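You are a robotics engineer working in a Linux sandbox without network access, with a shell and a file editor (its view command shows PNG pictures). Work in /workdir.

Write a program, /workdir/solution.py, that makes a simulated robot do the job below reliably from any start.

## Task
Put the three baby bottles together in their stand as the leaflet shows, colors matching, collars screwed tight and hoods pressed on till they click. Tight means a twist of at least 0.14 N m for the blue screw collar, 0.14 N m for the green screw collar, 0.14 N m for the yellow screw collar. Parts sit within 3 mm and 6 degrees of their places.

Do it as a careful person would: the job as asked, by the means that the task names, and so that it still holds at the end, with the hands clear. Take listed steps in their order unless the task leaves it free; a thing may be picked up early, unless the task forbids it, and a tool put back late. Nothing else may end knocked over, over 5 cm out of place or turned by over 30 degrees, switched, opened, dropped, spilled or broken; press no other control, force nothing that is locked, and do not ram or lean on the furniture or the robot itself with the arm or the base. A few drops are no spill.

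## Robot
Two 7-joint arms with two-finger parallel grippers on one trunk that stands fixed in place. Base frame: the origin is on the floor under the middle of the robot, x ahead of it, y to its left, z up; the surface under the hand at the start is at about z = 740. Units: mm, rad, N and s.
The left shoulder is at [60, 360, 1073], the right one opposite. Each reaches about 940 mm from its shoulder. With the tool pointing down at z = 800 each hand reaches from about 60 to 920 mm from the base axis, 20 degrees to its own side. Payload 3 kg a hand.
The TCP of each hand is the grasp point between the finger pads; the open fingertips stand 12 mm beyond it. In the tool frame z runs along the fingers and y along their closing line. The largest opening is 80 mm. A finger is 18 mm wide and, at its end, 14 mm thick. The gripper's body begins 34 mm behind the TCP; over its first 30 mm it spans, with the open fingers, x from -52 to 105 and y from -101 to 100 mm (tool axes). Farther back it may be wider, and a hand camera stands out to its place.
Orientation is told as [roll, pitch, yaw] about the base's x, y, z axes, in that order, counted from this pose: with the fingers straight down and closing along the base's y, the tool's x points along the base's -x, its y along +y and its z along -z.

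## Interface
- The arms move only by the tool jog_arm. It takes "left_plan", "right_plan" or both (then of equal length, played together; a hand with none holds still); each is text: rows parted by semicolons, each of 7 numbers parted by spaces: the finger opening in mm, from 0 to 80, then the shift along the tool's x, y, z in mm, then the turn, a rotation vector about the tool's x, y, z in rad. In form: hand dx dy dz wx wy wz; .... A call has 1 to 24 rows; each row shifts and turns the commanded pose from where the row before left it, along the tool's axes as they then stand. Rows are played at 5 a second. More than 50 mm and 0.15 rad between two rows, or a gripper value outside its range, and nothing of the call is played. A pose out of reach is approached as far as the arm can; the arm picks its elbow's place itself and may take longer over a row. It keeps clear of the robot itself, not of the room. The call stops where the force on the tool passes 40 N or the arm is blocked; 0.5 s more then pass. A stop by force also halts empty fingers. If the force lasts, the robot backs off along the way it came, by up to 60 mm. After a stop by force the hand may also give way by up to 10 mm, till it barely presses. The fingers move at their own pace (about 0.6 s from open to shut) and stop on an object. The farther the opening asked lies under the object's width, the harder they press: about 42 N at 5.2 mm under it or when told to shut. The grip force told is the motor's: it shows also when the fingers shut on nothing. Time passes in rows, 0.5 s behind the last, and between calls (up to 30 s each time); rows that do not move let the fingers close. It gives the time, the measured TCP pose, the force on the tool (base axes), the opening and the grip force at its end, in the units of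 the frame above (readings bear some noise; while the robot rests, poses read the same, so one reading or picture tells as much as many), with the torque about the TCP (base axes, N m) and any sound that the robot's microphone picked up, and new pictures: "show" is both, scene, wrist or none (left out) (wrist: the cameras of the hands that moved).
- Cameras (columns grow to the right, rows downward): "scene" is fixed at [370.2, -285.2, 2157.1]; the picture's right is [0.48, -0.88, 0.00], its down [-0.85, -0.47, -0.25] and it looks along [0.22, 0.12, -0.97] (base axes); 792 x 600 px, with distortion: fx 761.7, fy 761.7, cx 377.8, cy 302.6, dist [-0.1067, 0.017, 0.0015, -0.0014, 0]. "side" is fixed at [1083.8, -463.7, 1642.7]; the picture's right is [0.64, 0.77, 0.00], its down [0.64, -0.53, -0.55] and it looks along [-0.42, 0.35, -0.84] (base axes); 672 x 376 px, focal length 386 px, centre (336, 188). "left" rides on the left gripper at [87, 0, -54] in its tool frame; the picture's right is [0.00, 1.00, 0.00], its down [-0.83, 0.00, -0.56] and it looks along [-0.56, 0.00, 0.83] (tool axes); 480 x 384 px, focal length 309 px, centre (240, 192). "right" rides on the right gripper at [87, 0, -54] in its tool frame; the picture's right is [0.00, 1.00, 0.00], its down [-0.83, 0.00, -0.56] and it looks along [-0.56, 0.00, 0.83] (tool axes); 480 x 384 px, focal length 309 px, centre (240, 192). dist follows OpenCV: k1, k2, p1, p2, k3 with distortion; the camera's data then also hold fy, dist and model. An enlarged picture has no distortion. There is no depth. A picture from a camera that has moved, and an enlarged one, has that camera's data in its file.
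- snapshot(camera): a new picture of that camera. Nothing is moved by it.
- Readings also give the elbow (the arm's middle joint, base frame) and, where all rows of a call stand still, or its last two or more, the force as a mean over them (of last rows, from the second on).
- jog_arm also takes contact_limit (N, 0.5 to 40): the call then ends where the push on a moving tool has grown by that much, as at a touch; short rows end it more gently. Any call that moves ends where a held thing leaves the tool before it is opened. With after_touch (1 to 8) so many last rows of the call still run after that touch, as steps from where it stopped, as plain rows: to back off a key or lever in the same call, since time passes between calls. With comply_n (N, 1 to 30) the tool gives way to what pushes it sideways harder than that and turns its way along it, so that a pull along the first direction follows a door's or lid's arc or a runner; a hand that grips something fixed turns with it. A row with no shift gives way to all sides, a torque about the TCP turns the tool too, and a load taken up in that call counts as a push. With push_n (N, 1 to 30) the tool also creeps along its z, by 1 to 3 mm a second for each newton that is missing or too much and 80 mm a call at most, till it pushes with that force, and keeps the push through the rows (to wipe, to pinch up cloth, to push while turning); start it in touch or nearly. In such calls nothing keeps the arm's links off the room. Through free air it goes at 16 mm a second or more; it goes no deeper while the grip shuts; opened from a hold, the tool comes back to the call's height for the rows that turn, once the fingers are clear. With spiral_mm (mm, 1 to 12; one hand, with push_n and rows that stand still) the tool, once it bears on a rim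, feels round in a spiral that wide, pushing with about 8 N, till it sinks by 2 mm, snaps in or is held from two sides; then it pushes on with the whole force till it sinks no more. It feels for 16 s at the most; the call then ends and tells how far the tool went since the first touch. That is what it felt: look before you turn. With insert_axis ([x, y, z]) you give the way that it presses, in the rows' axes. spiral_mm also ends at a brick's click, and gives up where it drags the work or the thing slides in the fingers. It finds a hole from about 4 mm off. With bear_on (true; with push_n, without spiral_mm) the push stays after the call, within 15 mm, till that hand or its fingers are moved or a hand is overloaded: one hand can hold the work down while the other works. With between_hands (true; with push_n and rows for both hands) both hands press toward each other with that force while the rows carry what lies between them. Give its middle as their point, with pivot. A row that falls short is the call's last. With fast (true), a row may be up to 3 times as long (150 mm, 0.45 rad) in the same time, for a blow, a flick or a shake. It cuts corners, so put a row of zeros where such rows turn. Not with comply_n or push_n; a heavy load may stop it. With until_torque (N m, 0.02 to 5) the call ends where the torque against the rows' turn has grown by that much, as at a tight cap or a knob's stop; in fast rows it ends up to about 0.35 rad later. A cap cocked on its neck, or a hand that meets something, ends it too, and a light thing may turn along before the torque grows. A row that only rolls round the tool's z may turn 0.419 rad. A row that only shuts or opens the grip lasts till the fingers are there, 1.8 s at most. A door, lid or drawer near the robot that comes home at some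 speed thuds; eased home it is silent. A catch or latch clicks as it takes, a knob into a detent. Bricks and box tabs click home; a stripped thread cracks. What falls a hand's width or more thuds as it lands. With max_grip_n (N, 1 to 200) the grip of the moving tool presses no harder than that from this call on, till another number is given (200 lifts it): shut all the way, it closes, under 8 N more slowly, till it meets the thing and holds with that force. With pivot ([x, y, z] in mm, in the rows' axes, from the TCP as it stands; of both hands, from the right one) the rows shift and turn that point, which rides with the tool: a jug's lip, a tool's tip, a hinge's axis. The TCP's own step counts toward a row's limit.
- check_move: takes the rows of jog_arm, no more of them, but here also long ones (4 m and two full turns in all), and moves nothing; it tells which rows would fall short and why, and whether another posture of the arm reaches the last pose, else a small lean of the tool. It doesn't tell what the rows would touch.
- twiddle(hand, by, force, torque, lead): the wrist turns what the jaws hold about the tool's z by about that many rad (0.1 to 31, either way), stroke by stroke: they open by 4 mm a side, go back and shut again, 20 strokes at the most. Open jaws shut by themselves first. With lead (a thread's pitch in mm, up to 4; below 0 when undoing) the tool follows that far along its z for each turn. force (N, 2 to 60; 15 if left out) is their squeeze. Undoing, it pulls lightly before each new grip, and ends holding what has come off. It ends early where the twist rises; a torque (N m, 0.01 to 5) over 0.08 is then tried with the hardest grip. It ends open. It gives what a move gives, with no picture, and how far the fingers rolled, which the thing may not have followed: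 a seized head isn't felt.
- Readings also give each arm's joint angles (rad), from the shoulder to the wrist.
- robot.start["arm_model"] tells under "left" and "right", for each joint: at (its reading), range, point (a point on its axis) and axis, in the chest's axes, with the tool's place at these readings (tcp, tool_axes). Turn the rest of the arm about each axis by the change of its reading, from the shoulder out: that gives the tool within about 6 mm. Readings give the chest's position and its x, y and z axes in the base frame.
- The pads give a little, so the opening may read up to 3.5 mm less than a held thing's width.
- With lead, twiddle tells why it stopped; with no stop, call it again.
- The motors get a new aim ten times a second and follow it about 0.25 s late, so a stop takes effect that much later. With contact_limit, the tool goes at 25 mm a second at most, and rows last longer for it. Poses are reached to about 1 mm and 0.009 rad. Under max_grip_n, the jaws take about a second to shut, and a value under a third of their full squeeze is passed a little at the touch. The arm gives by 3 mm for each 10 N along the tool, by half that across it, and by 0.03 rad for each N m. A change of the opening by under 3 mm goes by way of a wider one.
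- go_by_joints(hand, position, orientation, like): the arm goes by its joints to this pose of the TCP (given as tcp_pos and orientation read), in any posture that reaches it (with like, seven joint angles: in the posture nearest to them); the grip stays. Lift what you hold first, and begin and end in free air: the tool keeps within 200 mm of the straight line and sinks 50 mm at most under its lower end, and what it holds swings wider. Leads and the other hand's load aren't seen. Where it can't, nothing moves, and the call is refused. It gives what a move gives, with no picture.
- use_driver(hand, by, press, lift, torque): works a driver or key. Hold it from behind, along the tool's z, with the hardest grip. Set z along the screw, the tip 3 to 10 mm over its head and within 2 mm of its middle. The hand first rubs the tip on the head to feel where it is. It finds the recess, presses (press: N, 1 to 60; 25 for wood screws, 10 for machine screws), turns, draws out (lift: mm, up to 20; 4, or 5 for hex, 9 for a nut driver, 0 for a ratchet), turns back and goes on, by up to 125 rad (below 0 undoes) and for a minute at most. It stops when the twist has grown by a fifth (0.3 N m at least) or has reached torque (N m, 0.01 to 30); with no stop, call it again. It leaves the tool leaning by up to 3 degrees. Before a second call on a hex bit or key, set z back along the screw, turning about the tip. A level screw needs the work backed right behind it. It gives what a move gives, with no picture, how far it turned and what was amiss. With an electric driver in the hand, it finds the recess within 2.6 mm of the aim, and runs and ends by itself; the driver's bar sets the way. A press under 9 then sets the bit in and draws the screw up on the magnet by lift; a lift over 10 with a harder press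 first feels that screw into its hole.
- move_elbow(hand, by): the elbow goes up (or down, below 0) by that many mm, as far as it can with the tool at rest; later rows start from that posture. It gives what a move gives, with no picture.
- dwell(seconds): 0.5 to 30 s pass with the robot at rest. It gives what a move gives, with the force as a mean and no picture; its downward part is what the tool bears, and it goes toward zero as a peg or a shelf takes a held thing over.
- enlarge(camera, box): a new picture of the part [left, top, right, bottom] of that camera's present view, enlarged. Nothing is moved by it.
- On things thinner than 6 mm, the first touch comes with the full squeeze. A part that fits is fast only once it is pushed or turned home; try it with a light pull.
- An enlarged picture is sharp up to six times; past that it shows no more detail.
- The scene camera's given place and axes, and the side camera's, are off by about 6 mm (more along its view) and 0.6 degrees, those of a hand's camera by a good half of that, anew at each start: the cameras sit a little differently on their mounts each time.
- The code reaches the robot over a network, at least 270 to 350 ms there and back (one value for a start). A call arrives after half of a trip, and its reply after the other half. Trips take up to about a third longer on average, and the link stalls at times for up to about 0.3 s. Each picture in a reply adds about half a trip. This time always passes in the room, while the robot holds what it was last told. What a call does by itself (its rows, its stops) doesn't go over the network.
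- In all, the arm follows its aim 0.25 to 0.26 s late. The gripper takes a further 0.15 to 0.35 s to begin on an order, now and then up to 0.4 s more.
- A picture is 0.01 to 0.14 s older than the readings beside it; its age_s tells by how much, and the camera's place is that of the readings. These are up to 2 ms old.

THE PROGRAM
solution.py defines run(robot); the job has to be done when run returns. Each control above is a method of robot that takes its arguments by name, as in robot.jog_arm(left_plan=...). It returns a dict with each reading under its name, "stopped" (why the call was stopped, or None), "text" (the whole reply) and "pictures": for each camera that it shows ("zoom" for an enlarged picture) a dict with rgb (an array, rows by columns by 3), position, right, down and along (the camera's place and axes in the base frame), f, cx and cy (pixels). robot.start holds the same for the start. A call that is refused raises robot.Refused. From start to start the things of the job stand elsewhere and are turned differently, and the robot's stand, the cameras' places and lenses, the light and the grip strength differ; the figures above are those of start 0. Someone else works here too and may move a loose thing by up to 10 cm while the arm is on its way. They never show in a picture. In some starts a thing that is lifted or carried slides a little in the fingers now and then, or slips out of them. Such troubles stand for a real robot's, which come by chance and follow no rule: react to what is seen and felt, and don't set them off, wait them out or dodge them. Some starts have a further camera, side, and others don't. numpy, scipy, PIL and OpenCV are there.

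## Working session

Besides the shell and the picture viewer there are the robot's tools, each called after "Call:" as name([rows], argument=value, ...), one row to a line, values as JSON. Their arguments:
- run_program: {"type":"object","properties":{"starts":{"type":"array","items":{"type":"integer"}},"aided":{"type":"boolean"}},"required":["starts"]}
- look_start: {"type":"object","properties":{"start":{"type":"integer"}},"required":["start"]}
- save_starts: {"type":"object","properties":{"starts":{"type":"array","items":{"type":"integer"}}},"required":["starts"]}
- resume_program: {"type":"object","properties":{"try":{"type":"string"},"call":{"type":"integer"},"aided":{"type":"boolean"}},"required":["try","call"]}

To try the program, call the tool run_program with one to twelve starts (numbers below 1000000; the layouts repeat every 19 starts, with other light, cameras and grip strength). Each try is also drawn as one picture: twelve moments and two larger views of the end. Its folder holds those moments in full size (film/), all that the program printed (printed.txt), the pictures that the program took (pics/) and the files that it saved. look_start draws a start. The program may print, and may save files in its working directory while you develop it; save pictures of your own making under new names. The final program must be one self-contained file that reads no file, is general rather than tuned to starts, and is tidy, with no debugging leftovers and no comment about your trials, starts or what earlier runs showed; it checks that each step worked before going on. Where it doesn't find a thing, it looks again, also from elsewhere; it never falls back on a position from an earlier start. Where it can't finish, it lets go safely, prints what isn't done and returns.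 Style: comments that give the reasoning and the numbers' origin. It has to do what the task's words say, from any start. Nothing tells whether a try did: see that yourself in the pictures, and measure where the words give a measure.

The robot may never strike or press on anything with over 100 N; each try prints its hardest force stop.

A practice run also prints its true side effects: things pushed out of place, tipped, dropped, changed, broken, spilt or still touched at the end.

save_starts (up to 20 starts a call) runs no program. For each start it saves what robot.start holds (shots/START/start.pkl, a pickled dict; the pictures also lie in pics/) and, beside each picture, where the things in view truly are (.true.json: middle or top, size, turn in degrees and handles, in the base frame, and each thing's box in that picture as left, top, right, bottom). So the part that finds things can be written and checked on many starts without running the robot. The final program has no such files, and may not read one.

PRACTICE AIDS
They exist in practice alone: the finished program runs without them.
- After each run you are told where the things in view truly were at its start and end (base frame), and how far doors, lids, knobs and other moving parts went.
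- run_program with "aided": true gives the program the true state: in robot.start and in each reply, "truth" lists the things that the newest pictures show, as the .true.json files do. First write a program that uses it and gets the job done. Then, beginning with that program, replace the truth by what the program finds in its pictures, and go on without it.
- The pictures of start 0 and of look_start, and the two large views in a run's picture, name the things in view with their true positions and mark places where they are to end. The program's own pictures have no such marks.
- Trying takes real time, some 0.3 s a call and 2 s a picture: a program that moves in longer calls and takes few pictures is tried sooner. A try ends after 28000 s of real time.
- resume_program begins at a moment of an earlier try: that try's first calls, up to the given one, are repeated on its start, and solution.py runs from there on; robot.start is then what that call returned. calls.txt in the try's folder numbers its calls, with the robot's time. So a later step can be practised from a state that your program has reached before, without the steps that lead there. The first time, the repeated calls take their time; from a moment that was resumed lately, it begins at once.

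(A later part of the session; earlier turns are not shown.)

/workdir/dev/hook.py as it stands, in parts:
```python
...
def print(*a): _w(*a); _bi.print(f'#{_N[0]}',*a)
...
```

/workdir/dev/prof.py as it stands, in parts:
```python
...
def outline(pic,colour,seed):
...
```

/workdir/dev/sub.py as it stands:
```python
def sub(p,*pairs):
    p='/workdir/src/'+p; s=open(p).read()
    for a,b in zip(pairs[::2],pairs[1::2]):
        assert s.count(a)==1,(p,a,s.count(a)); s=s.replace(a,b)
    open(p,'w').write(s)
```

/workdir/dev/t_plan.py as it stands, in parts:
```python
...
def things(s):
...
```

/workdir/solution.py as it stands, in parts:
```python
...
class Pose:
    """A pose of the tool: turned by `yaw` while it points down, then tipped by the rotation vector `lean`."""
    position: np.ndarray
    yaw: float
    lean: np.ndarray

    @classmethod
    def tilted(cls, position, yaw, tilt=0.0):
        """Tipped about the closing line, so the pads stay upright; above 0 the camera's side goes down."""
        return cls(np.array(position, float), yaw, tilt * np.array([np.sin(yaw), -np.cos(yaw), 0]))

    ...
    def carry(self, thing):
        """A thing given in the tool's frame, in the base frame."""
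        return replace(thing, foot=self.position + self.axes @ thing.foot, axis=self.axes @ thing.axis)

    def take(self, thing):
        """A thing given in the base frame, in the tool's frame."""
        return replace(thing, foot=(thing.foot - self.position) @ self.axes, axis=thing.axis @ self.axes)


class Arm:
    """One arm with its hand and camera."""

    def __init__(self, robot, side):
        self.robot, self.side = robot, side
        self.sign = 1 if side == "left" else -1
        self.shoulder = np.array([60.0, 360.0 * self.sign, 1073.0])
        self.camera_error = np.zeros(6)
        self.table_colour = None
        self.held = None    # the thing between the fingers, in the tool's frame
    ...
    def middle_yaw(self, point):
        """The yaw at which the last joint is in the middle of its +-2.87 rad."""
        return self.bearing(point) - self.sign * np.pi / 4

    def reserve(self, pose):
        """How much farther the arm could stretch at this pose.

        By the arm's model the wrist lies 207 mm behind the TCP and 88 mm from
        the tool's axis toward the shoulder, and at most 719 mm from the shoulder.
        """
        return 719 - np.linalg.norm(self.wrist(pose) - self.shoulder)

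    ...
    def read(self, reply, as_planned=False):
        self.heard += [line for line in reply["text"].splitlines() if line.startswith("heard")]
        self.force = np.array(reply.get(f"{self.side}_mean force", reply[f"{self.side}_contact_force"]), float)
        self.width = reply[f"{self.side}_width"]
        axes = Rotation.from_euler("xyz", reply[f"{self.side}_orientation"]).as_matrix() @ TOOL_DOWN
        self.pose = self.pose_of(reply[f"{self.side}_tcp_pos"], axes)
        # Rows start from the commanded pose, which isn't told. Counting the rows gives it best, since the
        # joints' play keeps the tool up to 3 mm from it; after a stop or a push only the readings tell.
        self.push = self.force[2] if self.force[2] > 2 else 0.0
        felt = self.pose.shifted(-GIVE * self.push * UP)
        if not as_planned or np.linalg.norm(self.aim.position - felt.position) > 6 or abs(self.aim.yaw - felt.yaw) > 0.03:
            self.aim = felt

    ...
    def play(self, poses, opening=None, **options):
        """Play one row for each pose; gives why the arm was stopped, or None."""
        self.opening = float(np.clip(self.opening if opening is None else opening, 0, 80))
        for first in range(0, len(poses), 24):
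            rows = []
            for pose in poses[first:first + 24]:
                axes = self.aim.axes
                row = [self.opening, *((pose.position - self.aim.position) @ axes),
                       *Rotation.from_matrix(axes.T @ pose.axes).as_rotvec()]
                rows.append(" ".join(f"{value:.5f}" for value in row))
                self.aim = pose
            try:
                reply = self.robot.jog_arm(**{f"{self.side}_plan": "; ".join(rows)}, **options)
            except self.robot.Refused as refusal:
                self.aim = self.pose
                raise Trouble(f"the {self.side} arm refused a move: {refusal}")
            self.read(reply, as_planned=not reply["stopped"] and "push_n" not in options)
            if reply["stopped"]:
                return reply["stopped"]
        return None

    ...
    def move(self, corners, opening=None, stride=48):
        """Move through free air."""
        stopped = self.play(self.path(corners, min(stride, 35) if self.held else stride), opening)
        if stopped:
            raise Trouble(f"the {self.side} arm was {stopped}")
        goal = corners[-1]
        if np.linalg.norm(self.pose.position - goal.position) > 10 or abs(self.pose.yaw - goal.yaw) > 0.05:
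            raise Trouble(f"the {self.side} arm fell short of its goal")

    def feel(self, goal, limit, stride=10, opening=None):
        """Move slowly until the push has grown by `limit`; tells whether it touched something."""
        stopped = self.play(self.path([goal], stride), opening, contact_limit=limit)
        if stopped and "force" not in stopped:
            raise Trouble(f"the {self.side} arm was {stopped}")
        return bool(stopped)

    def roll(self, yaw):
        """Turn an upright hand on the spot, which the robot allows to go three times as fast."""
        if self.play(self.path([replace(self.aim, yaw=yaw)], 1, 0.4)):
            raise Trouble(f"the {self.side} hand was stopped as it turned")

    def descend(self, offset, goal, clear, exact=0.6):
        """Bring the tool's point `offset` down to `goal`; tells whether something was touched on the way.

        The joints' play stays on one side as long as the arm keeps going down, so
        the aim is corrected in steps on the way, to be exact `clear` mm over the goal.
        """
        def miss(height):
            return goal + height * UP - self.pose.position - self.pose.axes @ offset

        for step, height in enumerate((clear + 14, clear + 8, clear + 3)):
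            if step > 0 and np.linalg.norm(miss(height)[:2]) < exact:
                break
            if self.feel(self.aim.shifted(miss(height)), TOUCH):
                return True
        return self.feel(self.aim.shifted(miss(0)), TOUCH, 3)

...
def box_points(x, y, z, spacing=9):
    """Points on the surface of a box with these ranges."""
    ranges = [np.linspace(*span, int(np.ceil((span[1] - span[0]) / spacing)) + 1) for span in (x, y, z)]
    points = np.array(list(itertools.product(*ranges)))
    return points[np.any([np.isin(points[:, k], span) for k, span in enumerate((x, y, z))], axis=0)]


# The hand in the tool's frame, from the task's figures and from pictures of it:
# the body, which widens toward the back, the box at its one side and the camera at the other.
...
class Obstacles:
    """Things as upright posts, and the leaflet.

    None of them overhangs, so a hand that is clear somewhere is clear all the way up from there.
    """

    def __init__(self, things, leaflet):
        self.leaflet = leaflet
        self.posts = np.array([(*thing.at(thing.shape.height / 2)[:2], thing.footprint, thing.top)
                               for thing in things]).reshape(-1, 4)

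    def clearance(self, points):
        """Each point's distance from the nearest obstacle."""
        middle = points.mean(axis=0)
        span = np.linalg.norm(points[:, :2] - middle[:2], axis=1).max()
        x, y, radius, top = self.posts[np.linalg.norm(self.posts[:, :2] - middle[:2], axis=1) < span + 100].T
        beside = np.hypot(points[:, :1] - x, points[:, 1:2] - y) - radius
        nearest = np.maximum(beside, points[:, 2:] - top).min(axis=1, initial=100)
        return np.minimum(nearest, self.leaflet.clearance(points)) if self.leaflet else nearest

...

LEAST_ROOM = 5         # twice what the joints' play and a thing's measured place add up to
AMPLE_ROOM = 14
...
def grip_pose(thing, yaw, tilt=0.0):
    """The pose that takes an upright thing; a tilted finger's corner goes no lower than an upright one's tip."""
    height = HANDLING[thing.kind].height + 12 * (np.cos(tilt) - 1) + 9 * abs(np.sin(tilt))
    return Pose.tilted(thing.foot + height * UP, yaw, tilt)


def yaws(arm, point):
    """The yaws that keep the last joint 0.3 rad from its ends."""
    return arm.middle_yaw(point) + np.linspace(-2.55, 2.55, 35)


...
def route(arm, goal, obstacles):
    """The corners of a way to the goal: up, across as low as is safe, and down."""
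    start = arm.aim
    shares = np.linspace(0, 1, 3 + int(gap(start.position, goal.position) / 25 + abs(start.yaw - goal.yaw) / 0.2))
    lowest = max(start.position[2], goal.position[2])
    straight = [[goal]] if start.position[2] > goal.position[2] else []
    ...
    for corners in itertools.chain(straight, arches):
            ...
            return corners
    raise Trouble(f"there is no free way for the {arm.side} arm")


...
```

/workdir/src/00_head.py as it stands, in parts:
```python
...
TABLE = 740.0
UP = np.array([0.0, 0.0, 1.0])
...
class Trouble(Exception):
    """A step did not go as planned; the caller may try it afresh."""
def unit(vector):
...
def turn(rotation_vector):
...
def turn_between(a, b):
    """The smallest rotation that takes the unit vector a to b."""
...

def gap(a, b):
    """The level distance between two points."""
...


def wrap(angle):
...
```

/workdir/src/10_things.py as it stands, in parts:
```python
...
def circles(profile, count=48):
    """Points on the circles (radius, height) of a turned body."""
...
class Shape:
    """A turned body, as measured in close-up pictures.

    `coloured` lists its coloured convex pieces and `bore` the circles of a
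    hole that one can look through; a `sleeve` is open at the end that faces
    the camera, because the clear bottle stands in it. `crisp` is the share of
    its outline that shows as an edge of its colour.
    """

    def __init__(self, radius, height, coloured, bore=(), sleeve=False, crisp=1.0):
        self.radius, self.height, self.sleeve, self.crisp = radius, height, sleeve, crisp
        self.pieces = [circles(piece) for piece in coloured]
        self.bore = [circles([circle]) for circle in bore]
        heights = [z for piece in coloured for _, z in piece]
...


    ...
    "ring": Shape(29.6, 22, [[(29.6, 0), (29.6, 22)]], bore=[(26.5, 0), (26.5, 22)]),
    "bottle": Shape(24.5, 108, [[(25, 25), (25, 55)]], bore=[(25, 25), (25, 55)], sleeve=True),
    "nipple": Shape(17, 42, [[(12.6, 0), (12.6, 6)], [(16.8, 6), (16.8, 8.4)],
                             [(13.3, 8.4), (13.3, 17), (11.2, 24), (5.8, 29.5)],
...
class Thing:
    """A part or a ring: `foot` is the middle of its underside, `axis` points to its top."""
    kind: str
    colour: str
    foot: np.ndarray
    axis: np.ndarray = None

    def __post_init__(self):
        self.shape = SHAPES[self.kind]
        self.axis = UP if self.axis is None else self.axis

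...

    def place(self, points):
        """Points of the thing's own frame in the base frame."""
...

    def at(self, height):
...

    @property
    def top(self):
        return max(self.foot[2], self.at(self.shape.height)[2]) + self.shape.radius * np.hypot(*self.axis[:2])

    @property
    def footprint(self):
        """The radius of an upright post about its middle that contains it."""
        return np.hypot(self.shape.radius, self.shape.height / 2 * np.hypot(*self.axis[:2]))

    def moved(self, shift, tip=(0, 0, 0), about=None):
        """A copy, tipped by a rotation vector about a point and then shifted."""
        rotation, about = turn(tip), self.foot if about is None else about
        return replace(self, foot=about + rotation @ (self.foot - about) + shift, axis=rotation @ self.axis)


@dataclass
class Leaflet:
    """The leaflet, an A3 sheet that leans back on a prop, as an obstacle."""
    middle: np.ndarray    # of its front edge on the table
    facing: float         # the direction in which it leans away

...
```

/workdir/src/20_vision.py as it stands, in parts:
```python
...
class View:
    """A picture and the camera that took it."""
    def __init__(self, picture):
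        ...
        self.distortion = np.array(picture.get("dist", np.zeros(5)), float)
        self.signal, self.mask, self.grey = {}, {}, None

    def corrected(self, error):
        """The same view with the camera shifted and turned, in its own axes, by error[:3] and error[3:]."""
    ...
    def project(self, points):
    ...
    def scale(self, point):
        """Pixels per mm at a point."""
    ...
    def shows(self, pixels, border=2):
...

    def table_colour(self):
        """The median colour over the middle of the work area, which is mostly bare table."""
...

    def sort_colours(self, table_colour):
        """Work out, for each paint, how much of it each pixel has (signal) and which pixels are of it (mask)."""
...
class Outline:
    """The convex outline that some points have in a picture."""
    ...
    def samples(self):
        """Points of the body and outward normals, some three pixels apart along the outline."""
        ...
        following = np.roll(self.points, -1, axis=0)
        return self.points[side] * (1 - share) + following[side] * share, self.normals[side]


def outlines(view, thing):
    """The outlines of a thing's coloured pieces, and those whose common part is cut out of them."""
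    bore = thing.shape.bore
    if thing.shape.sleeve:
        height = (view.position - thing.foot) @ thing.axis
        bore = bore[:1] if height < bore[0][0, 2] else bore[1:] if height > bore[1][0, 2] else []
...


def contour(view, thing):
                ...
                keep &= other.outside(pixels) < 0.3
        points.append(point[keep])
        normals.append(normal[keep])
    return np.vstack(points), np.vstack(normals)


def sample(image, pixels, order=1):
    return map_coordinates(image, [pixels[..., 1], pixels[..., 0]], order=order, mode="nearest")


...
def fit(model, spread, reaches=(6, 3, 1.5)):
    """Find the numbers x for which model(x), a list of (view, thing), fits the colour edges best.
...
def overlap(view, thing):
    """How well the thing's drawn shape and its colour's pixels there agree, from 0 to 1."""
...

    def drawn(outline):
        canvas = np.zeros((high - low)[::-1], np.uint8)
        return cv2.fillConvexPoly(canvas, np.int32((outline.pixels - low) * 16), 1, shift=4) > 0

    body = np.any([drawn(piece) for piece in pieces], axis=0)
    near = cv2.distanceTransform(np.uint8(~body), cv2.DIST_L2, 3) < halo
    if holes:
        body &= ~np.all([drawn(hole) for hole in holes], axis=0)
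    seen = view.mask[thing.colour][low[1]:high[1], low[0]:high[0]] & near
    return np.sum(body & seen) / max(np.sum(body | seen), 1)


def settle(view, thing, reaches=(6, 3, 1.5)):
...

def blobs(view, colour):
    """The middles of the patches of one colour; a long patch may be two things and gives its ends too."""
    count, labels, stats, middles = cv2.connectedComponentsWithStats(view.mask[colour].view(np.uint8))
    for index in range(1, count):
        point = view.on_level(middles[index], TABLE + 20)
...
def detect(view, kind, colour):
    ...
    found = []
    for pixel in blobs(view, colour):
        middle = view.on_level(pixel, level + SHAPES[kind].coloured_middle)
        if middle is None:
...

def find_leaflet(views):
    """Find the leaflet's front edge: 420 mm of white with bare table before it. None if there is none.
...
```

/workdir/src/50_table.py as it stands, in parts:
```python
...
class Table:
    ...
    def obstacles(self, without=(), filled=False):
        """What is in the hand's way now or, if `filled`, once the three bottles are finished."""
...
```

```bash
cd /workdir/dev; cp -r ../src ../src_v1; cat > x2.py <<'EOF'
from sub import sub
sub('00_head.py',
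'''def gap(a, b):''','''def lean_between(a, b):
    """That rotation as a rotation vector."""
    return Rotation.from_matrix(turn_between(a, b)).as_rotvec()


def heading(angle):
    return np.array([np.cos(angle), np.sin(angle), 0.0])


def gap(a, b):''')
sub('10_things.py',
'''    `coloured` lists its coloured convex pieces and `bore` the circles of a
    hole that one can look through; a `sleeve` is open at the end that faces
    the camera, because the clear bottle stands in it. `crisp` is the share of
    its outline that shows as an edge of its colour.
    """

    def __init__(self, radius, height, coloured, bore=(), sleeve=False, crisp=1.0):
        self.radius, self.height, self.sleeve, self.crisp = radius, height, sleeve, crisp
        self.pieces = [circles(piece) for piece in coloured]
''','''    `coloured` lists its coloured convex pieces, `clear` those of no colour, and
    `bore` the circles of a hole that one can look through. `crisp` is the share
    of its outline that shows as an edge of its colour.
    """

    def __init__(self, radius, height, coloured, clear=(), bore=(), crisp=1.0):
        self.radius, self.height, self.crisp = radius, height, crisp
        self.pieces = [circles(piece) for piece in coloured]
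        self.clear = [circles(piece) for piece in clear]
        self.surface = np.vstack(self.pieces + self.clear)
''',
'''    "bottle": Shape(24.5, 108, [[(25, 25), (25, 55)]], bore=[(25, 25), (25, 55)], sleeve=True),''',
'''    "bottle": Shape(24.5, 108, [[(25, 25), (25, 55)]], bore=[(25, 25), (25, 55)],
                    clear=[[(22, 0), (24.5, 4), (24.5, 86), (18.5, 96)], [(18.5, 96), (18.5, 108)]]),''',
'''    axis: np.ndarray = None

''','''    axis: np.ndarray = None
    lost: bool = False    # it is somewhere else, or may have tumbled

''',
'''    @property
    def top(self):
        return max(self.foot[2], self.at(self.shape.height)[2]) + self.shape.radius * np.hypot(*self.axis[:2])
''','''    @property
    def middle(self):
        return self.at(self.shape.height / 2)

    @property
    def tilt(self):
        return float(np.arccos(np.clip(self.axis[2], -1, 1)))

    @property
    def stands(self):
        return self.axis[2] == 1 and self.foot[2] == TABLE

    @property
    def top(self):
        return max(self.foot[2], self.at(self.shape.height)[2]) + self.shape.radius * np.hypot(*self.axis[:2])

    @property
    def bottom(self):
        return self.place(self.shape.surface)[:, 2].min()
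''',
'''        return np.hypot(self.shape.radius, self.shape.height / 2 * np.hypot(*self.axis[:2]))
''','''        return np.hypot(self.shape.radius + self.shape.height / 2 * abs(self.axis[2]) * np.hypot(*self.axis[:2]),
                        self.shape.height / 2 * (1 - self.axis[2] ** 2))

    def hides(self, eye, points):
        """Which of the points lie behind it, taken as a slightly slimmer cylinder (a bottle without its neck)."""
        start, rays = eye - self.foot, points - eye
        height, climbs = start @ self.axis, rays @ self.axis
        ends = np.array([[0], [min(self.shape.height, 90)]])
        enter, leave = np.sort(np.clip((ends - height) / (climbs + 1e-9), 0, 1), axis=0)
        start, rays = start - height * self.axis, rays - climbs[:, None] * self.axis
        nearest = np.clip(-(rays @ start) / (np.sum(rays * rays, axis=1) + 1e-9), enter, leave)
        return (enter < leave) & (np.linalg.norm(start + nearest[:, None] * rays, axis=1) < self.shape.radius - 1.5)
''')
sub('20_vision.py',
'''        self.signal, self.mask, self.grey = {}, {}, None
''','''        self.signal, self.mask, self.grey = {}, {}, None
        self.known = []    # the things whose places were known when it was taken
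''',
'''    def table_colour(self):''','''    def before(self, thing):
        """The known things that may hide this one; a ring is too low and open to."""
        return [other for other in self.known
                if other.kind != "ring" and (other.kind, other.colour) != (thing.kind, thing.colour)]

    def table_colour(self):''',
'''        return self.points[side] * (1 - share) + following[side] * share, self.normals[side]
''','''        return self.points[side] * (1 - share) + following[side] * share, self.normals[side]

    def drawn(self, low, high):
        """Which pixels of the box from `low` to `high` lie inside."""
        corners = np.int32(np.clip(self.pixels - low, -5000, 5000) * 16)
        return cv2.fillConvexPoly(np.zeros((high - low)[::-1], np.uint8), corners, 1, shift=4) > 0
''',
'''    if thing.shape.sleeve:
''','''    if thing.shape.clear:
        # The band's inside pales behind the clear plastic, so it is open at the end that faces the camera.
''',
'''        points.append(point[keep])
        normals.append(normal[keep])
    return np.vstack(points), np.vstack(normals)
''','''        points.append(point[keep])
        normals.append(normal[keep])
    points, normals = np.vstack(points), np.vstack(normals)
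    placed, keep = thing.place(points), np.ones(len(points), bool)
    for other in view.before(thing):
        keep &= ~other.hides(view.position, placed)
    return points[keep], normals[keep]
''',
'''
    def drawn(outline):
        canvas = np.zeros((high - low)[::-1], np.uint8)
        return cv2.fillConvexPoly(canvas, np.int32((outline.pixels - low) * 16), 1, shift=4) > 0

    body = np.any([drawn(piece) for piece in pieces], axis=0)
    near = cv2.distanceTransform(np.uint8(~body), cv2.DIST_L2, 3) < halo
    if holes:
        body &= ~np.all([drawn(hole) for hole in holes], axis=0)
    seen = view.mask[thing.colour][low[1]:high[1], low[0]:high[0]] & near
    return np.sum(body & seen) / max(np.sum(body | seen), 1)
''','''    body = np.any([piece.drawn(low, high) for piece in pieces], axis=0)
    telling = cv2.distanceTransform(np.uint8(~body), cv2.DIST_L2, 3) < halo
    if holes:
        body &= ~np.all([hole.drawn(low, high) for hole in holes], axis=0)
    rim = thing.place(np.vstack([piece.points for piece in pieces]))
    for other in view.before(thing):
        if other.hides(view.position, rim).any():
            telling &= ~Outline(other.shape.surface, view.project(other.place(other.shape.surface))).drawn(low, high)
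    seen = view.mask[thing.colour][low[1]:high[1], low[0]:high[0]]
    # With less than half of it in view, the picture tells that much less.
    return np.sum(body & seen & telling) / max(np.sum((body | seen) & telling), np.sum(body) / 2, 1)
''',
'''def blobs(view, colour):
    """The middles of the patches of one colour; a long patch may be two things and gives its ends too."""
    count, labels, stats, middles = cv2.connectedComponentsWithStats(view.mask[colour].view(np.uint8))
''','''def blobs(view, mask):
    """The middles of a mask's patches; a long patch may be two things and gives its ends too."""
    count, labels, stats, middles = cv2.connectedComponentsWithStats(mask.view(np.uint8))
''',
'''    for pixel in blobs(view, colour):
        middle''','''    for pixel in blobs(view, view.mask[colour]):
        middle''',
'''def find_leaflet(views):''','''def strays(view, colour):
    """The mask of the pixels of one colour that belong to no known thing."""
    claimed = np.zeros(view.size[::-1], bool)
    for thing in view.known:
        if thing.colour == colour and (thing.middle - view.position) @ view.axes[2] > 40:
            for piece in outlines(view, thing)[0]:
                claimed |= piece.drawn(np.zeros(2, int), view.size)
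    return view.mask[colour] & (cv2.dilate(np.uint8(claimed), np.ones((7, 7), np.uint8)) == 0)


def clear_edges(view, thing):
    """How plainly the outline of a bottle's clear body shows as steps of brightness, from 0 to 1."""
    steps = []
    for piece in thing.shape.clear:
        points, normals = Outline(piece, view.project(thing.place(piece))).samples()
        pixels = view.project(thing.place(points))
        # The outline is placed by the short band, so its far ends may be a few pixels off.
        lines = sample(view.grey, pixels[:, None] + np.arange(-4, 5)[:, None] * normals[:, None])
        steps.append(np.minimum(np.abs(lines[:, 3:] - lines[:, :-3]).max(axis=1) / 0.15, 1) * view.shows(pixels))
    return np.concatenate(steps).mean()


def locate(views, part, near, leaflet):
    """Find a part near a point, however it lies, in pictures from several sides; gives it and how well it fits."""
    steps = np.arange(-120, 121, 5)
    grid = np.stack(np.meshgrid(near[0] + steps, near[1] + steps, TABLE + np.arange(8, 170, 5)), -1).reshape(-1, 3)
    if leaflet:
        grid = grid[leaflet.clearance(grid) > 8]
    # Its colour's middle is where the lines of sight through the stray patches meet.
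    votes = sum(np.sqrt(sample(cv2.GaussianBlur(np.float32(strays(view, part.colour)), (0, 0), 16 * view.scale(near)),
                               view.project(grid))) * view.shows(view.project(grid)) for view in views)
    middle = grid[np.argmax(votes)]

    def agreement(thing):
        # It can't lie in the table, and hardly ever hovers less than the stand's 6 mm over it.
        return np.mean([overlap(view, thing) for view in views]) - 0.03 * max(TABLE - 2 - thing.bottom, 0)

    def refined(thing):
        across = turn_between(UP, thing.axis)[:, :2]

        def model(x):
            moved = thing.moved(x[:3], across @ x[3:], middle)
            return [(view, moved) for view in views]

        x, shares = fit(model, [10, 10, 10, 0.4, 0.4], (10, 7, 5, 3, 2, 1.5))
        return model(x)[0][1], shares.mean() * agreement(model(x)[0][1])

    axes = [np.cos(tilt) * UP + np.sin(tilt) * heading(angle) for tilt in np.linspace(0, np.pi, 7)
            for angle in np.linspace(0, 2 * np.pi, max(int(14 * np.sin(tilt)), 1), endpoint=False)]
    guesses = [Thing(part.kind, part.colour, middle - part.shape.coloured_middle * axis, axis) for axis in axes]
    guesses.sort(key=lambda guess: -sum(overlap(view, guess) for view in views))
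    thing, score = max(map(refined, guesses[:12] + [guess for guess in guesses[12:] if abs(guess.axis[2]) > 0.99]),
                       key=lambda result: result[1])
    if thing.shape.clear:
        # The band looks the same either way round; only the clear body tells where the neck is.
        flipped = replace(thing, foot=thing.at(2 * thing.shape.coloured_middle), axis=-thing.axis)
        thing = max(thing, flipped, key=lambda bottle: np.mean([clear_edges(view, bottle) for view in views])
                    - 0.03 * max(TABLE - 4 - bottle.bottom, 0))
    return thing, score


def find_leaflet(views):''')
sub('20_vision.py','''        # It can't lie in the table, and hardly ever hovers less than the stand's 6 mm over it.
        return np.mean([overlap(view, thing) for view in views]) - 0.03 * max(TABLE - 2 - thing.bottom, 0)
''','''        sunk = TABLE - 2 - thing.place(np.vstack(thing.shape.pieces))[:, 2].min()
        return np.mean([overlap(view, thing) for view in views]) - 0.03 * max(sunk, 0)
''')
EOF
python3 x2.py
cat > ../src/30_arm.py <<'EOF'

# --------------------------------------------------------------------------
# Moving
# --------------------------------------------------------------------------

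TOOL_DOWN = np.diag([-1.0, 1.0, -1.0])
GIVE = 0.55    # mm that the commanded pose lies deeper than the tool for each newton of push
TOUCH = 4      # N; well over the 1.5 N that the force reading wanders
EMPTY = 4      # mm; fingers shut farther than this hold nothing, as no part is thinner than 10 mm


@dataclass
class Pose:
    """A pose of the tool: turned by `yaw` while it points down, then tipped by the rotation vector `lean`."""
    position: np.ndarray
    yaw: float
    lean: np.ndarray

    @classmethod
    def tilted(cls, position, yaw, tilt=0.0):
        """Tipped about the closing line, so the pads stay upright; above 0 the camera's side goes down."""
        return cls(np.array(position, float), yaw, tilt * heading(yaw - np.pi / 2))

    @property
    def axes(self):
        return turn(self.lean) @ turn(self.yaw * UP) @ TOOL_DOWN

    def shifted(self, shift):
        return replace(self, position=self.position + shift)

    def at_height(self, height):
        return replace(self, position=np.array([*self.position[:2], height]))

    def drawn_back(self, distance):
        return self.shifted(-distance * self.axes[:, 2])

    def towards(self, other, share):
        return Pose(self.position + share * (other.position - self.position),
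                    self.yaw + share * (other.yaw - self.yaw), self.lean + share * (other.lean - self.lean))

    def twist_to(self, other):
        return abs(other.yaw - self.yaw) + np.linalg.norm(other.lean - self.lean)

    def carry(self, thing):
        """A thing given in the tool's frame, in the base frame."""
        return replace(thing, foot=self.position + self.axes @ thing.foot, axis=self.axes @ thing.axis)

    def take(self, thing):
        """A thing given in the base frame, in the tool's frame."""
        return replace(thing, foot=(thing.foot - self.position) @ self.axes, axis=thing.axis @ self.axes)


class Arm:
    """One arm with its hand and camera."""

    # From the arm's model: the lengths from shoulder to elbow and on to the wrist.
    UPPER_ARM, FOREARM = 326.5, 392.5

    def __init__(self, robot, side):
        self.robot, self.side = robot, side
        self.sign = 1 if side == "left" else -1
        self.shoulder = np.array([60.0, 360.0 * self.sign, 1073.0])
        self.camera_error = np.zeros(6)
        self.table_colour = None
        self.held = None    # the thing between the fingers, in the tool's frame
        self.heard = ""
        self.read(robot.start)
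        self.opening = min(self.width, 80.0)

    # ---- what the arm can do

    def bearing(self, point):
        return np.arctan2(point[1] - self.shoulder[1], point[0] - self.shoulder[0])

    def middle_yaw(self, point):
        """The yaw at which the last joint is in the middle of its +-2.87 rad."""
        return self.bearing(point) - self.sign * np.pi / 4

    def wrist(self, pose):
        """By the arm's model it lies 207 mm behind the TCP, and 88 mm off the tool's axis toward the shoulder."""
        along = pose.axes[:, 2]
        flange = pose.position - 207 * along
        inward = self.shoulder - flange
        return flange + 88 * unit(inward - (inward @ along) * along)

    def reserve(self, pose):
        """How much farther the arm could stretch at this pose."""
        return self.UPPER_ARM + self.FOREARM - np.linalg.norm(self.wrist(pose) - self.shoulder)

    def highest_elbow(self, wrist):
        """Where the elbow is when it is raised: the middle of the circle it can swing on, and the way up from there."""
        distance = min(np.linalg.norm(wrist - self.shoulder), self.UPPER_ARM + self.FOREARM - 0.1)
        line = unit(wrist - self.shoulder)
        along = (distance ** 2 + self.UPPER_ARM ** 2 - self.FOREARM ** 2) / (2 * distance)
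        return self.shoulder + along * line, np.sqrt(self.UPPER_ARM ** 2 - along ** 2) * unit(UP - line[2] * line)

    def pose_of(self, position, axes):
        lean = lean_between(-UP, axes[:, 2])
        level = turn(lean).T @ axes @ TOOL_DOWN
        middle = self.middle_yaw(position)
        return Pose(np.array(position, float), middle + wrap(np.arctan2(level[1, 0], level[0, 0]) - middle), lean)

    # ---- readings

    def read(self, reply, as_planned=False):
        self.heard += " ".join(line for line in reply["text"].splitlines() if line.startswith("heard"))
        self.force = np.array(reply.get(f"{self.side}_mean force", reply[f"{self.side}_contact_force"]), float)
        self.width = reply[f"{self.side}_width"]
        self.elbow = np.array(reply[f"{self.side}_elbow"], float)
        axes = Rotation.from_euler("xyz", reply[f"{self.side}_orientation"]).as_matrix() @ TOOL_DOWN
        self.pose = self.pose_of(reply[f"{self.side}_tcp_pos"], axes)
        # Rows start from the commanded pose, which isn't told. Counting the rows gives it best, since the
        # joints' play keeps the tool up to 3 mm from it; after a stop or a push only the readings tell.
        self.push = self.force[2] if self.force[2] > 2 else 0.0
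        felt = self.pose.shifted(-GIVE * self.push * UP)
        if not as_planned or np.linalg.norm(self.aim.position - felt.position) > 6 or self.aim.twist_to(felt) > 0.05:
            self.aim = felt

    def look(self):
        view = View(self.robot.snapshot(camera=self.side)["pictures"][self.side])
        if self.table_colour is None:
            self.table_colour = view.table_colour()
        view.sort_colours(self.table_colour)
        return view.corrected(self.camera_error)

    # ---- moves

    def play(self, poses, opening=None, **options):
        """Play one row for each pose; gives why the arm was stopped, or None."""
        self.opening = float(np.clip(self.opening if opening is None else opening, 0, 80))
        for first in range(0, len(poses), 24):
            rows, before = [], self.aim
            for pose in poses[first:first + 24]:
                axes = self.aim.axes
                row = [self.opening, *((pose.position - self.aim.position) @ axes),
                       *Rotation.from_matrix(axes.T @ pose.axes).as_rotvec()]
                rows.append(" ".join(f"{value:.5f}" for value in row))
                self.aim = pose
            try:
                reply = self.robot.jog_arm(**{f"{self.side}_plan": "; ".join(rows)}, **options)
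            except self.robot.Refused as refusal:
                self.aim = before
                raise Trouble(f"the {self.side} arm refused a move ({refusal})") from refusal
            stopped = reply["stopped"]
            self.read(reply, as_planned=not stopped and "push_n" not in options)
            if self.held and (self.width < EMPTY or "left the tool" in (stopped or "")):
                raise Trouble(f"the {self.held} slipped in the {self.side} hand")
            if stopped:
                return stopped
        return None

    def path(self, corners, stride, twist=0.14):
        """Poses in straight lines through the corners. The arm follows late, so it rests for a row at sharp ones."""
        poses, last, direction = [], self.aim, np.zeros(3)
        for corner in corners:
            leg = corner.position - last.position
            rows = max(np.linalg.norm(leg) / stride, last.twist_to(corner) / twist)
            if rows > 1e-3:
                if leg @ direction < 0.7 * np.linalg.norm(leg) * np.linalg.norm(direction):
                    poses.append(last)
                count = int(np.ceil(rows))
                poses += [last.towards(corner, (k + 1) / count) for k in range(count)]
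                last, direction = corner, leg
        return poses + [last, last]

    def move(self, corners, opening=None, stride=48):
        """Move through free air; with a part at half the speed, so it doesn't fly far if it slips."""
        stopped = self.play(self.path(corners, min(stride, 25) if self.held else stride), opening)
        if stopped:
            raise Trouble(f"the {self.side} arm was {stopped}")
        goal = corners[-1]
        if np.linalg.norm(self.pose.position - goal.position) > 10 or self.pose.twist_to(goal) > 0.07:
            raise Trouble(f"the {self.side} arm fell short of its goal")

    def raise_elbow(self):
        """The elbow creeps sideways from move to move; left alone, the forearm would come down among the parts."""
        middle, upward = self.highest_elbow(self.wrist(self.pose))
        if unit(self.elbow - middle) @ unit(upward) < np.cos(0.5):
            try:
                self.read(self.robot.move_elbow(hand=self.side, by=float((middle + upward - self.elbow)[2] + 5)), True)
            except self.robot.Refused:
                print(f"The {self.side} elbow can't be raised here.")

    def roll(self, yaw):
        """Turn an upright hand on the spot, which the robot allows to go three times as fast."""
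        if self.play(self.path([replace(self.aim, yaw=yaw)], 1, 0.4)):
            raise Trouble(f"the {self.side} hand was stopped as it turned")

    def feel(self, goal, limit=TOUCH, stride=10):
        """Move slowly until the push has grown by `limit`; tells whether it touched something."""
        stopped = self.play(self.path([goal], stride), contact_limit=limit)
        if stopped and "force" not in stopped:
            raise Trouble(f"the {self.side} arm was {stopped}")
        return bool(stopped)

    def descend(self, offset, goal, clear, exact):
        """Bring the tool's point `offset` down to `goal`; tells whether something was touched on the way.

        The joints' play stays on one side as long as the arm keeps going down, so the aim
        is corrected in steps on the way, to be within `exact` mm at `clear` mm over the goal.
        """
        def miss(height):
            return goal + height * UP - self.pose.position - self.pose.axes @ offset

        for step, height in enumerate((clear + 14, clear + 8, clear + 3)):
            if step > 0 and np.linalg.norm(miss(height)[:2]) < exact:
                break
            if self.feel(self.aim.shifted(miss(height))):
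                return True
        return self.feel(self.aim.shifted(miss(0)), stride=3)

    def grip(self, opening, force=200):
        self.play([self.aim], opening, max_grip_n=force)

    def release(self, opening):
        """Take the push off first, so the hand doesn't drop when it opens."""
        self.held = None
        if self.push:
            self.play([self.aim.shifted(GIVE * (self.push - 1) * UP)] * 2)
        self.grip(opening)

EOF
cat > ../src/40_plan.py <<'EOF'

# --------------------------------------------------------------------------
# Planning
# --------------------------------------------------------------------------

@dataclass
class Handling:
    height: float        # of the TCP over the part's foot
    width: float         # that the part has there
    seat: float          # height of its foot over the table when it has been put in its place
    low_grip: float = 0  # where a fallen one is taken, to leave its top free for the other hand


# The fingertips stand 12 mm beyond the TCP and the palm 34 mm behind it. The bottle is taken
# just under its shoulder, the nipple just over its flange, the collar by its ribbed band and the
# hood so high that the palm passes over the hoods beside it.
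HANDLING = {
    "ring": Handling(15, 59, 6),
    "bottle": Handling(85, 49, 6, 40),
    "nipple": Handling(23, 26.5, 108, 4),
    "collar": Handling(15, 47.5, 110, 5),
    "hood": Handling(26, 47.5, 114.5, 4),
}
SPARE_OPENING = 14    # 7 mm a side


def opening_for(kind):
    return HANDLING[kind].width + SPARE_OPENING


def box_points(x, y, z, spacing):
    """Points on the surface of a box with these ranges."""
    ranges = [np.linspace(*span, int(np.ceil((span[1] - span[0]) / spacing)) + 1) for span in (x, y, z)]
    points = np.array(list(itertools.product(*ranges)))
    return points[np.any([np.isin(points[:, k], span) for k, span in enumerate((x, y, z))], axis=0)]


# The hand in the tool's frame, from the task's figures and from pictures of it:
# the body, which widens toward the back, the box at its one side and the camera at the other.
HAND_BODY = np.vstack([box_points((-22, 22), (-102, 102), (-46, -34), 12),
                       box_points((-31, 31), (-102, 102), (-130, -58), 26),
                       box_points((-56, -32), (-18, 18), (-88, -44), 15),
                       box_points((30, 110), (-18, 18), (-110, -44), 17)])
# A finger is 14 mm thick at its tip and 26 mm at the palm.
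FINGER = np.array([(x * half, y * thick, z)
                   for z, half, thick in ((12, 9, 14), (0, 9.5, 17), (-17, 10, 21.5), (-34, 11, 26))
                   for x in (-1, 0, 1) for y in (0, 0.5, 1)])


def hand_points(pose, opening):
    finger = FINGER + [0, opening / 2, 0]
    return pose.position + np.vstack([finger, finger * [1, -1, 1], HAND_BODY]) @ pose.axes.T


def clears_table(points):
    """The table's height is known well, so the hand's points may come nearer to it than to other things."""
    return points[:, 2].min() >= TABLE + 1 and points[-len(HAND_BODY):, 2].min() >= TABLE + 6


class Obstacles:
    """Things as upright posts, and the leaflet.

    None of them overhangs, so a hand that is clear somewhere is clear all the way up from there.
    """

    def __init__(self, things, leaflet):
        self.leaflet = leaflet
        # A lying bottle is too long for one post, so it is a row of balls.
        posts = [(*thing.at(height)[:2], 30, thing.at(height)[2] + 30) for thing in things
                 if thing.kind == "bottle" and thing.tilt > 0.1 for height in (10, 32, 54, 76, 98)]
        posts += [(*thing.middle[:2], thing.footprint, thing.top) for thing in things
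                  if thing.kind != "bottle" or thing.tilt <= 0.1]
        self.posts = np.array(posts).reshape(-1, 4)

    def clearance(self, points):
        """Each point's distance from the nearest obstacle."""
        middle = points.mean(axis=0)
        span = np.linalg.norm(points[:, :2] - middle[:2], axis=1).max()
        x, y, radius, top = self.posts[np.linalg.norm(self.posts[:, :2] - middle[:2], axis=1) < span + 100].T
        beside = np.hypot(points[:, :1] - x, points[:, 1:2] - y) - radius
        nearest = np.maximum(beside, points[:, 2:] - top).min(axis=1, initial=100)
        return np.minimum(nearest, self.leaflet.clearance(points)) if self.leaflet else nearest

    def room(self, arm, pose, opening, held=None):
        """The least distance of the hand, the forearm and a held thing from the obstacles."""
        points = hand_points(pose, opening)
        if not clears_table(points):
            return 0.0
        # The wrist and the forearm are some 110 mm thick, and bulge out by 130 mm along the wrist's hinge.
        wrist, along = arm.wrist(pose), pose.axes[:, 2]
        inward = unit(sum(arm.highest_elbow(wrist)) - wrist)
        hinge = unit(np.cross(inward, along))
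        balls = np.array([wrist + back * inward + aside * hinge for back in (0, 50, 100, 150, 200)
                          for aside in (-78, -39, 0, 39, 78)] + [pose.position - back * along for back in (150, 200)])
        room = min(self.clearance(points).min(), self.clearance(balls).min() - 54, balls[:, 2].min() - TABLE - 54)
        if held:
            rims = circles([(held.shape.radius, share * held.shape.height) for share in (0, 0.33, 0.67, 1)], 12)
            rims = pose.carry(held).place(rims)
            room = min(room, self.clearance(rims).min())
        return room


LEAST_ROOM = 5         # twice what the joints' play and a thing's measured place add up to
AMPLE_ROOM = 14
LEAST_RESERVE = 6      # what the arm's model is good to
AMPLE_RESERVE = 16     # with less the elbow is nearly straight, and swings far for a small step
HOVER = 70             # from this far over a grip, the camera has the part in the middle of its picture
# A tilted hand reaches up to 90 mm farther, and leans away from what stands beside a part.
TILTS = (0.0, 0.15, -0.15, 0.3, -0.3, 0.4, -0.4, 0.48, -0.48, 0.56, -0.56, 0.7, -0.7)


@dataclass
class Grip:
    """A way for one arm to take or put down a part."""
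    arm: Arm
    pose: Pose
    opening: float
    cost: float = 0.0
    tilt: float = 0.0
    square: bool = True    # the fingers close straight across the part's axis


def finger_depth(tilt):
    """How far under the TCP a tilted finger's corner is."""
    return 12 * np.cos(tilt) + 9 * abs(np.sin(tilt))


def grip_pose(thing, yaw, tilt=0.0):
    """The pose that takes an upright thing; a tilted finger's corner goes no lower than an upright one's tip."""
    return Pose.tilted(thing.foot + (HANDLING[thing.kind].height + finger_depth(tilt) - 12) * UP, yaw, tilt)


def placing(held, foot, yaw):
    """The pose, at this yaw, that rests the held thing on `foot`, as nearly upright as the table lets the hand tilt."""
    level = Pose.tilted(np.zeros(3), yaw)
    lean = lean_between(level.axes @ held.axis, UP)
    needed = np.linalg.norm(lean) + 1e-9
    for tilt in (min(needed, 0.75), min(needed, 0.42), 0):
        pose = replace(level, lean=lean * tilt / needed)
        thing = pose.carry(held)
        pose = pose.shifted(foot - [*thing.middle[:2], thing.bottom])
        if clears_table(hand_points(pose, 0)):
            break
    return pose


def yaws(arm, point):
    """The yaws that keep the last joint 0.3 rad from its ends."""
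    return arm.middle_yaw(point) + np.linspace(-2.55, 2.55, 35)


def reaches(arm, pose, reserve=LEAST_RESERVE):
    return min(arm.reserve(pose), arm.reserve(pose.shifted(HOVER * UP))) >= reserve


def best_of(grips, obstacles):
    """The least awkward of the grips that are within reach and leave room; None if there is none.

    Little room counts most; besides, the camera is best kept on the robot's side, away from the leaflet.
    """
    def rated(grip):
        cost = (grip.cost + 10 * abs(grip.tilt) + 0.5 * max(AMPLE_RESERVE - grip.arm.reserve(grip.pose), 0)
                + 1.5 * abs(grip.pose.yaw - grip.arm.bearing(grip.pose.position)))
        return replace(grip, cost=cost)

    best = None
    for grip in sorted(map(rated, grips), key=lambda grip: grip.cost):
        if best and best.cost <= grip.cost:
            break
        if reaches(grip.arm, grip.pose):
            room = obstacles.room(grip.arm, grip.pose, grip.opening)
            grip.cost += max(AMPLE_ROOM - room, 0)
            if room >= LEAST_ROOM and (best is None or grip.cost < best.cost):
                best = grip
    return best


def upright_grips(arms, thing, tilts=(0.0,)):
    return [Grip(arm, grip_pose(thing, yaw, tilt), opening_for(thing.kind), tilt=tilt)
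            for arm in arms if gap(arm.shoulder, thing.foot) < 940 for tilt in tilts for yaw in yaws(arm, thing.foot)]


def resting_grips(arm, held, foot):
    return [Grip(arm, placing(held, foot, yaw), opening_for(held.kind)) for yaw in yaws(arm, foot)]


def fallen_grips(arms, part):
    """Grips from above on a part that lies or leans.

    Cheapest are those from which the other hand can take it over: square, near its foot, and with the
    camera over that end. Any other only serves to bring it out into the open.
    """
    shape, handling = part.shape, HANDLING[part.kind]
    spots = [(handling.low_grip if part.tilt > 1.2 else handling.height, 0)]
    spots += [(share * shape.height, 25) for share in ((0.15, 0.55, 0.75, 0.93) if part.kind == "bottle" else (0.5,))]
    on_its_side = np.hypot(*part.axis[:2]) > 0.35
    toward_top = np.arctan2(part.axis[1], part.axis[0])
    for arm, (height, cost) in itertools.product(arms, spots):
        middle = arm.middle_yaw(part.foot)
        for askew in np.arange(-15, 17) * np.pi / 16:
            yaw = middle + wrap(toward_top + askew - middle)
            across = abs(np.sin(askew)) if on_its_side else 0
            # The fingers turn a part that is slightly askew straight as they shut.
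            square = across < 0.25
            opening = 2 * shape.radius + shape.height * across + SPARE_OPENING
            if abs(yaw - middle) > 2.7 or not (square or cost and part.kind != "bottle"):
                continue
            extra = 20 * across + 25 * (on_its_side and abs(askew) > 0.3 and not cost)
            for tilt in TILTS[::1 if cost else 99] + (() if cost else (0.15, -0.15, 0.3, -0.3)):
                point = part.at(height)
                # The fingertips stay off the table, and the palm off the part.
                point[2] = max(point[2], TABLE + finger_depth(tilt) + 2.5, min(part.top, point[2] + 40) - 28)
                yield Grip(arm, Pose.tilted(point, yaw, tilt), min(opening, 80), cost + extra, tilt, square)


def route(arm, goal, obstacles):
    """The corners of a way to the goal: a straight line as seen from above, over one hump.

    A held part stays as low as it safely can, so it doesn't fall far if it slips.
    """
    start = arm.aim
    count = 2 + int(max(gap(start.position, goal.position) / 24, start.twist_to(goal) / 0.14))
    poses = [start.towards(goal, k / count) for k in range(count + 1)]
    heights = []
    for pose in poses:
        height = min(start.position[2], goal.position[2]) if arm.held else pose.position[2]
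        while (obstacles.room(arm, pose.at_height(height), arm.opening, arm.held) < 12
               or arm.held and pose.at_height(height).carry(arm.held).bottom < TABLE + 12):
            height += 6
            if height > TABLE + 420:
                raise Trouble(f"there is no free way for the {arm.side} arm")
        heights.append(height)
    # Each height is reached one step early and kept one step longer.
    rising = np.maximum.accumulate([start.position[2], *heights, heights[-1]])[2:]
    falling = np.maximum.accumulate([goal.position[2], *heights[::-1], heights[0]])[:1:-1]
    corners = [pose.at_height(height) for pose, height in zip(poses, np.minimum(rising, falling))]
    corners[0] = start.at_height(max(corners[0].position[2], start.position[2]))
    # Corners on a straight stretch would only slow the arm down.
    bends = np.abs(np.diff([corner.position[2] for corner in corners], 2)) > 0.01
    return [corners[0], *itertools.compress(corners[1:-1], bends), corners[-1], goal]

EOF
```

```text
(no output)
```

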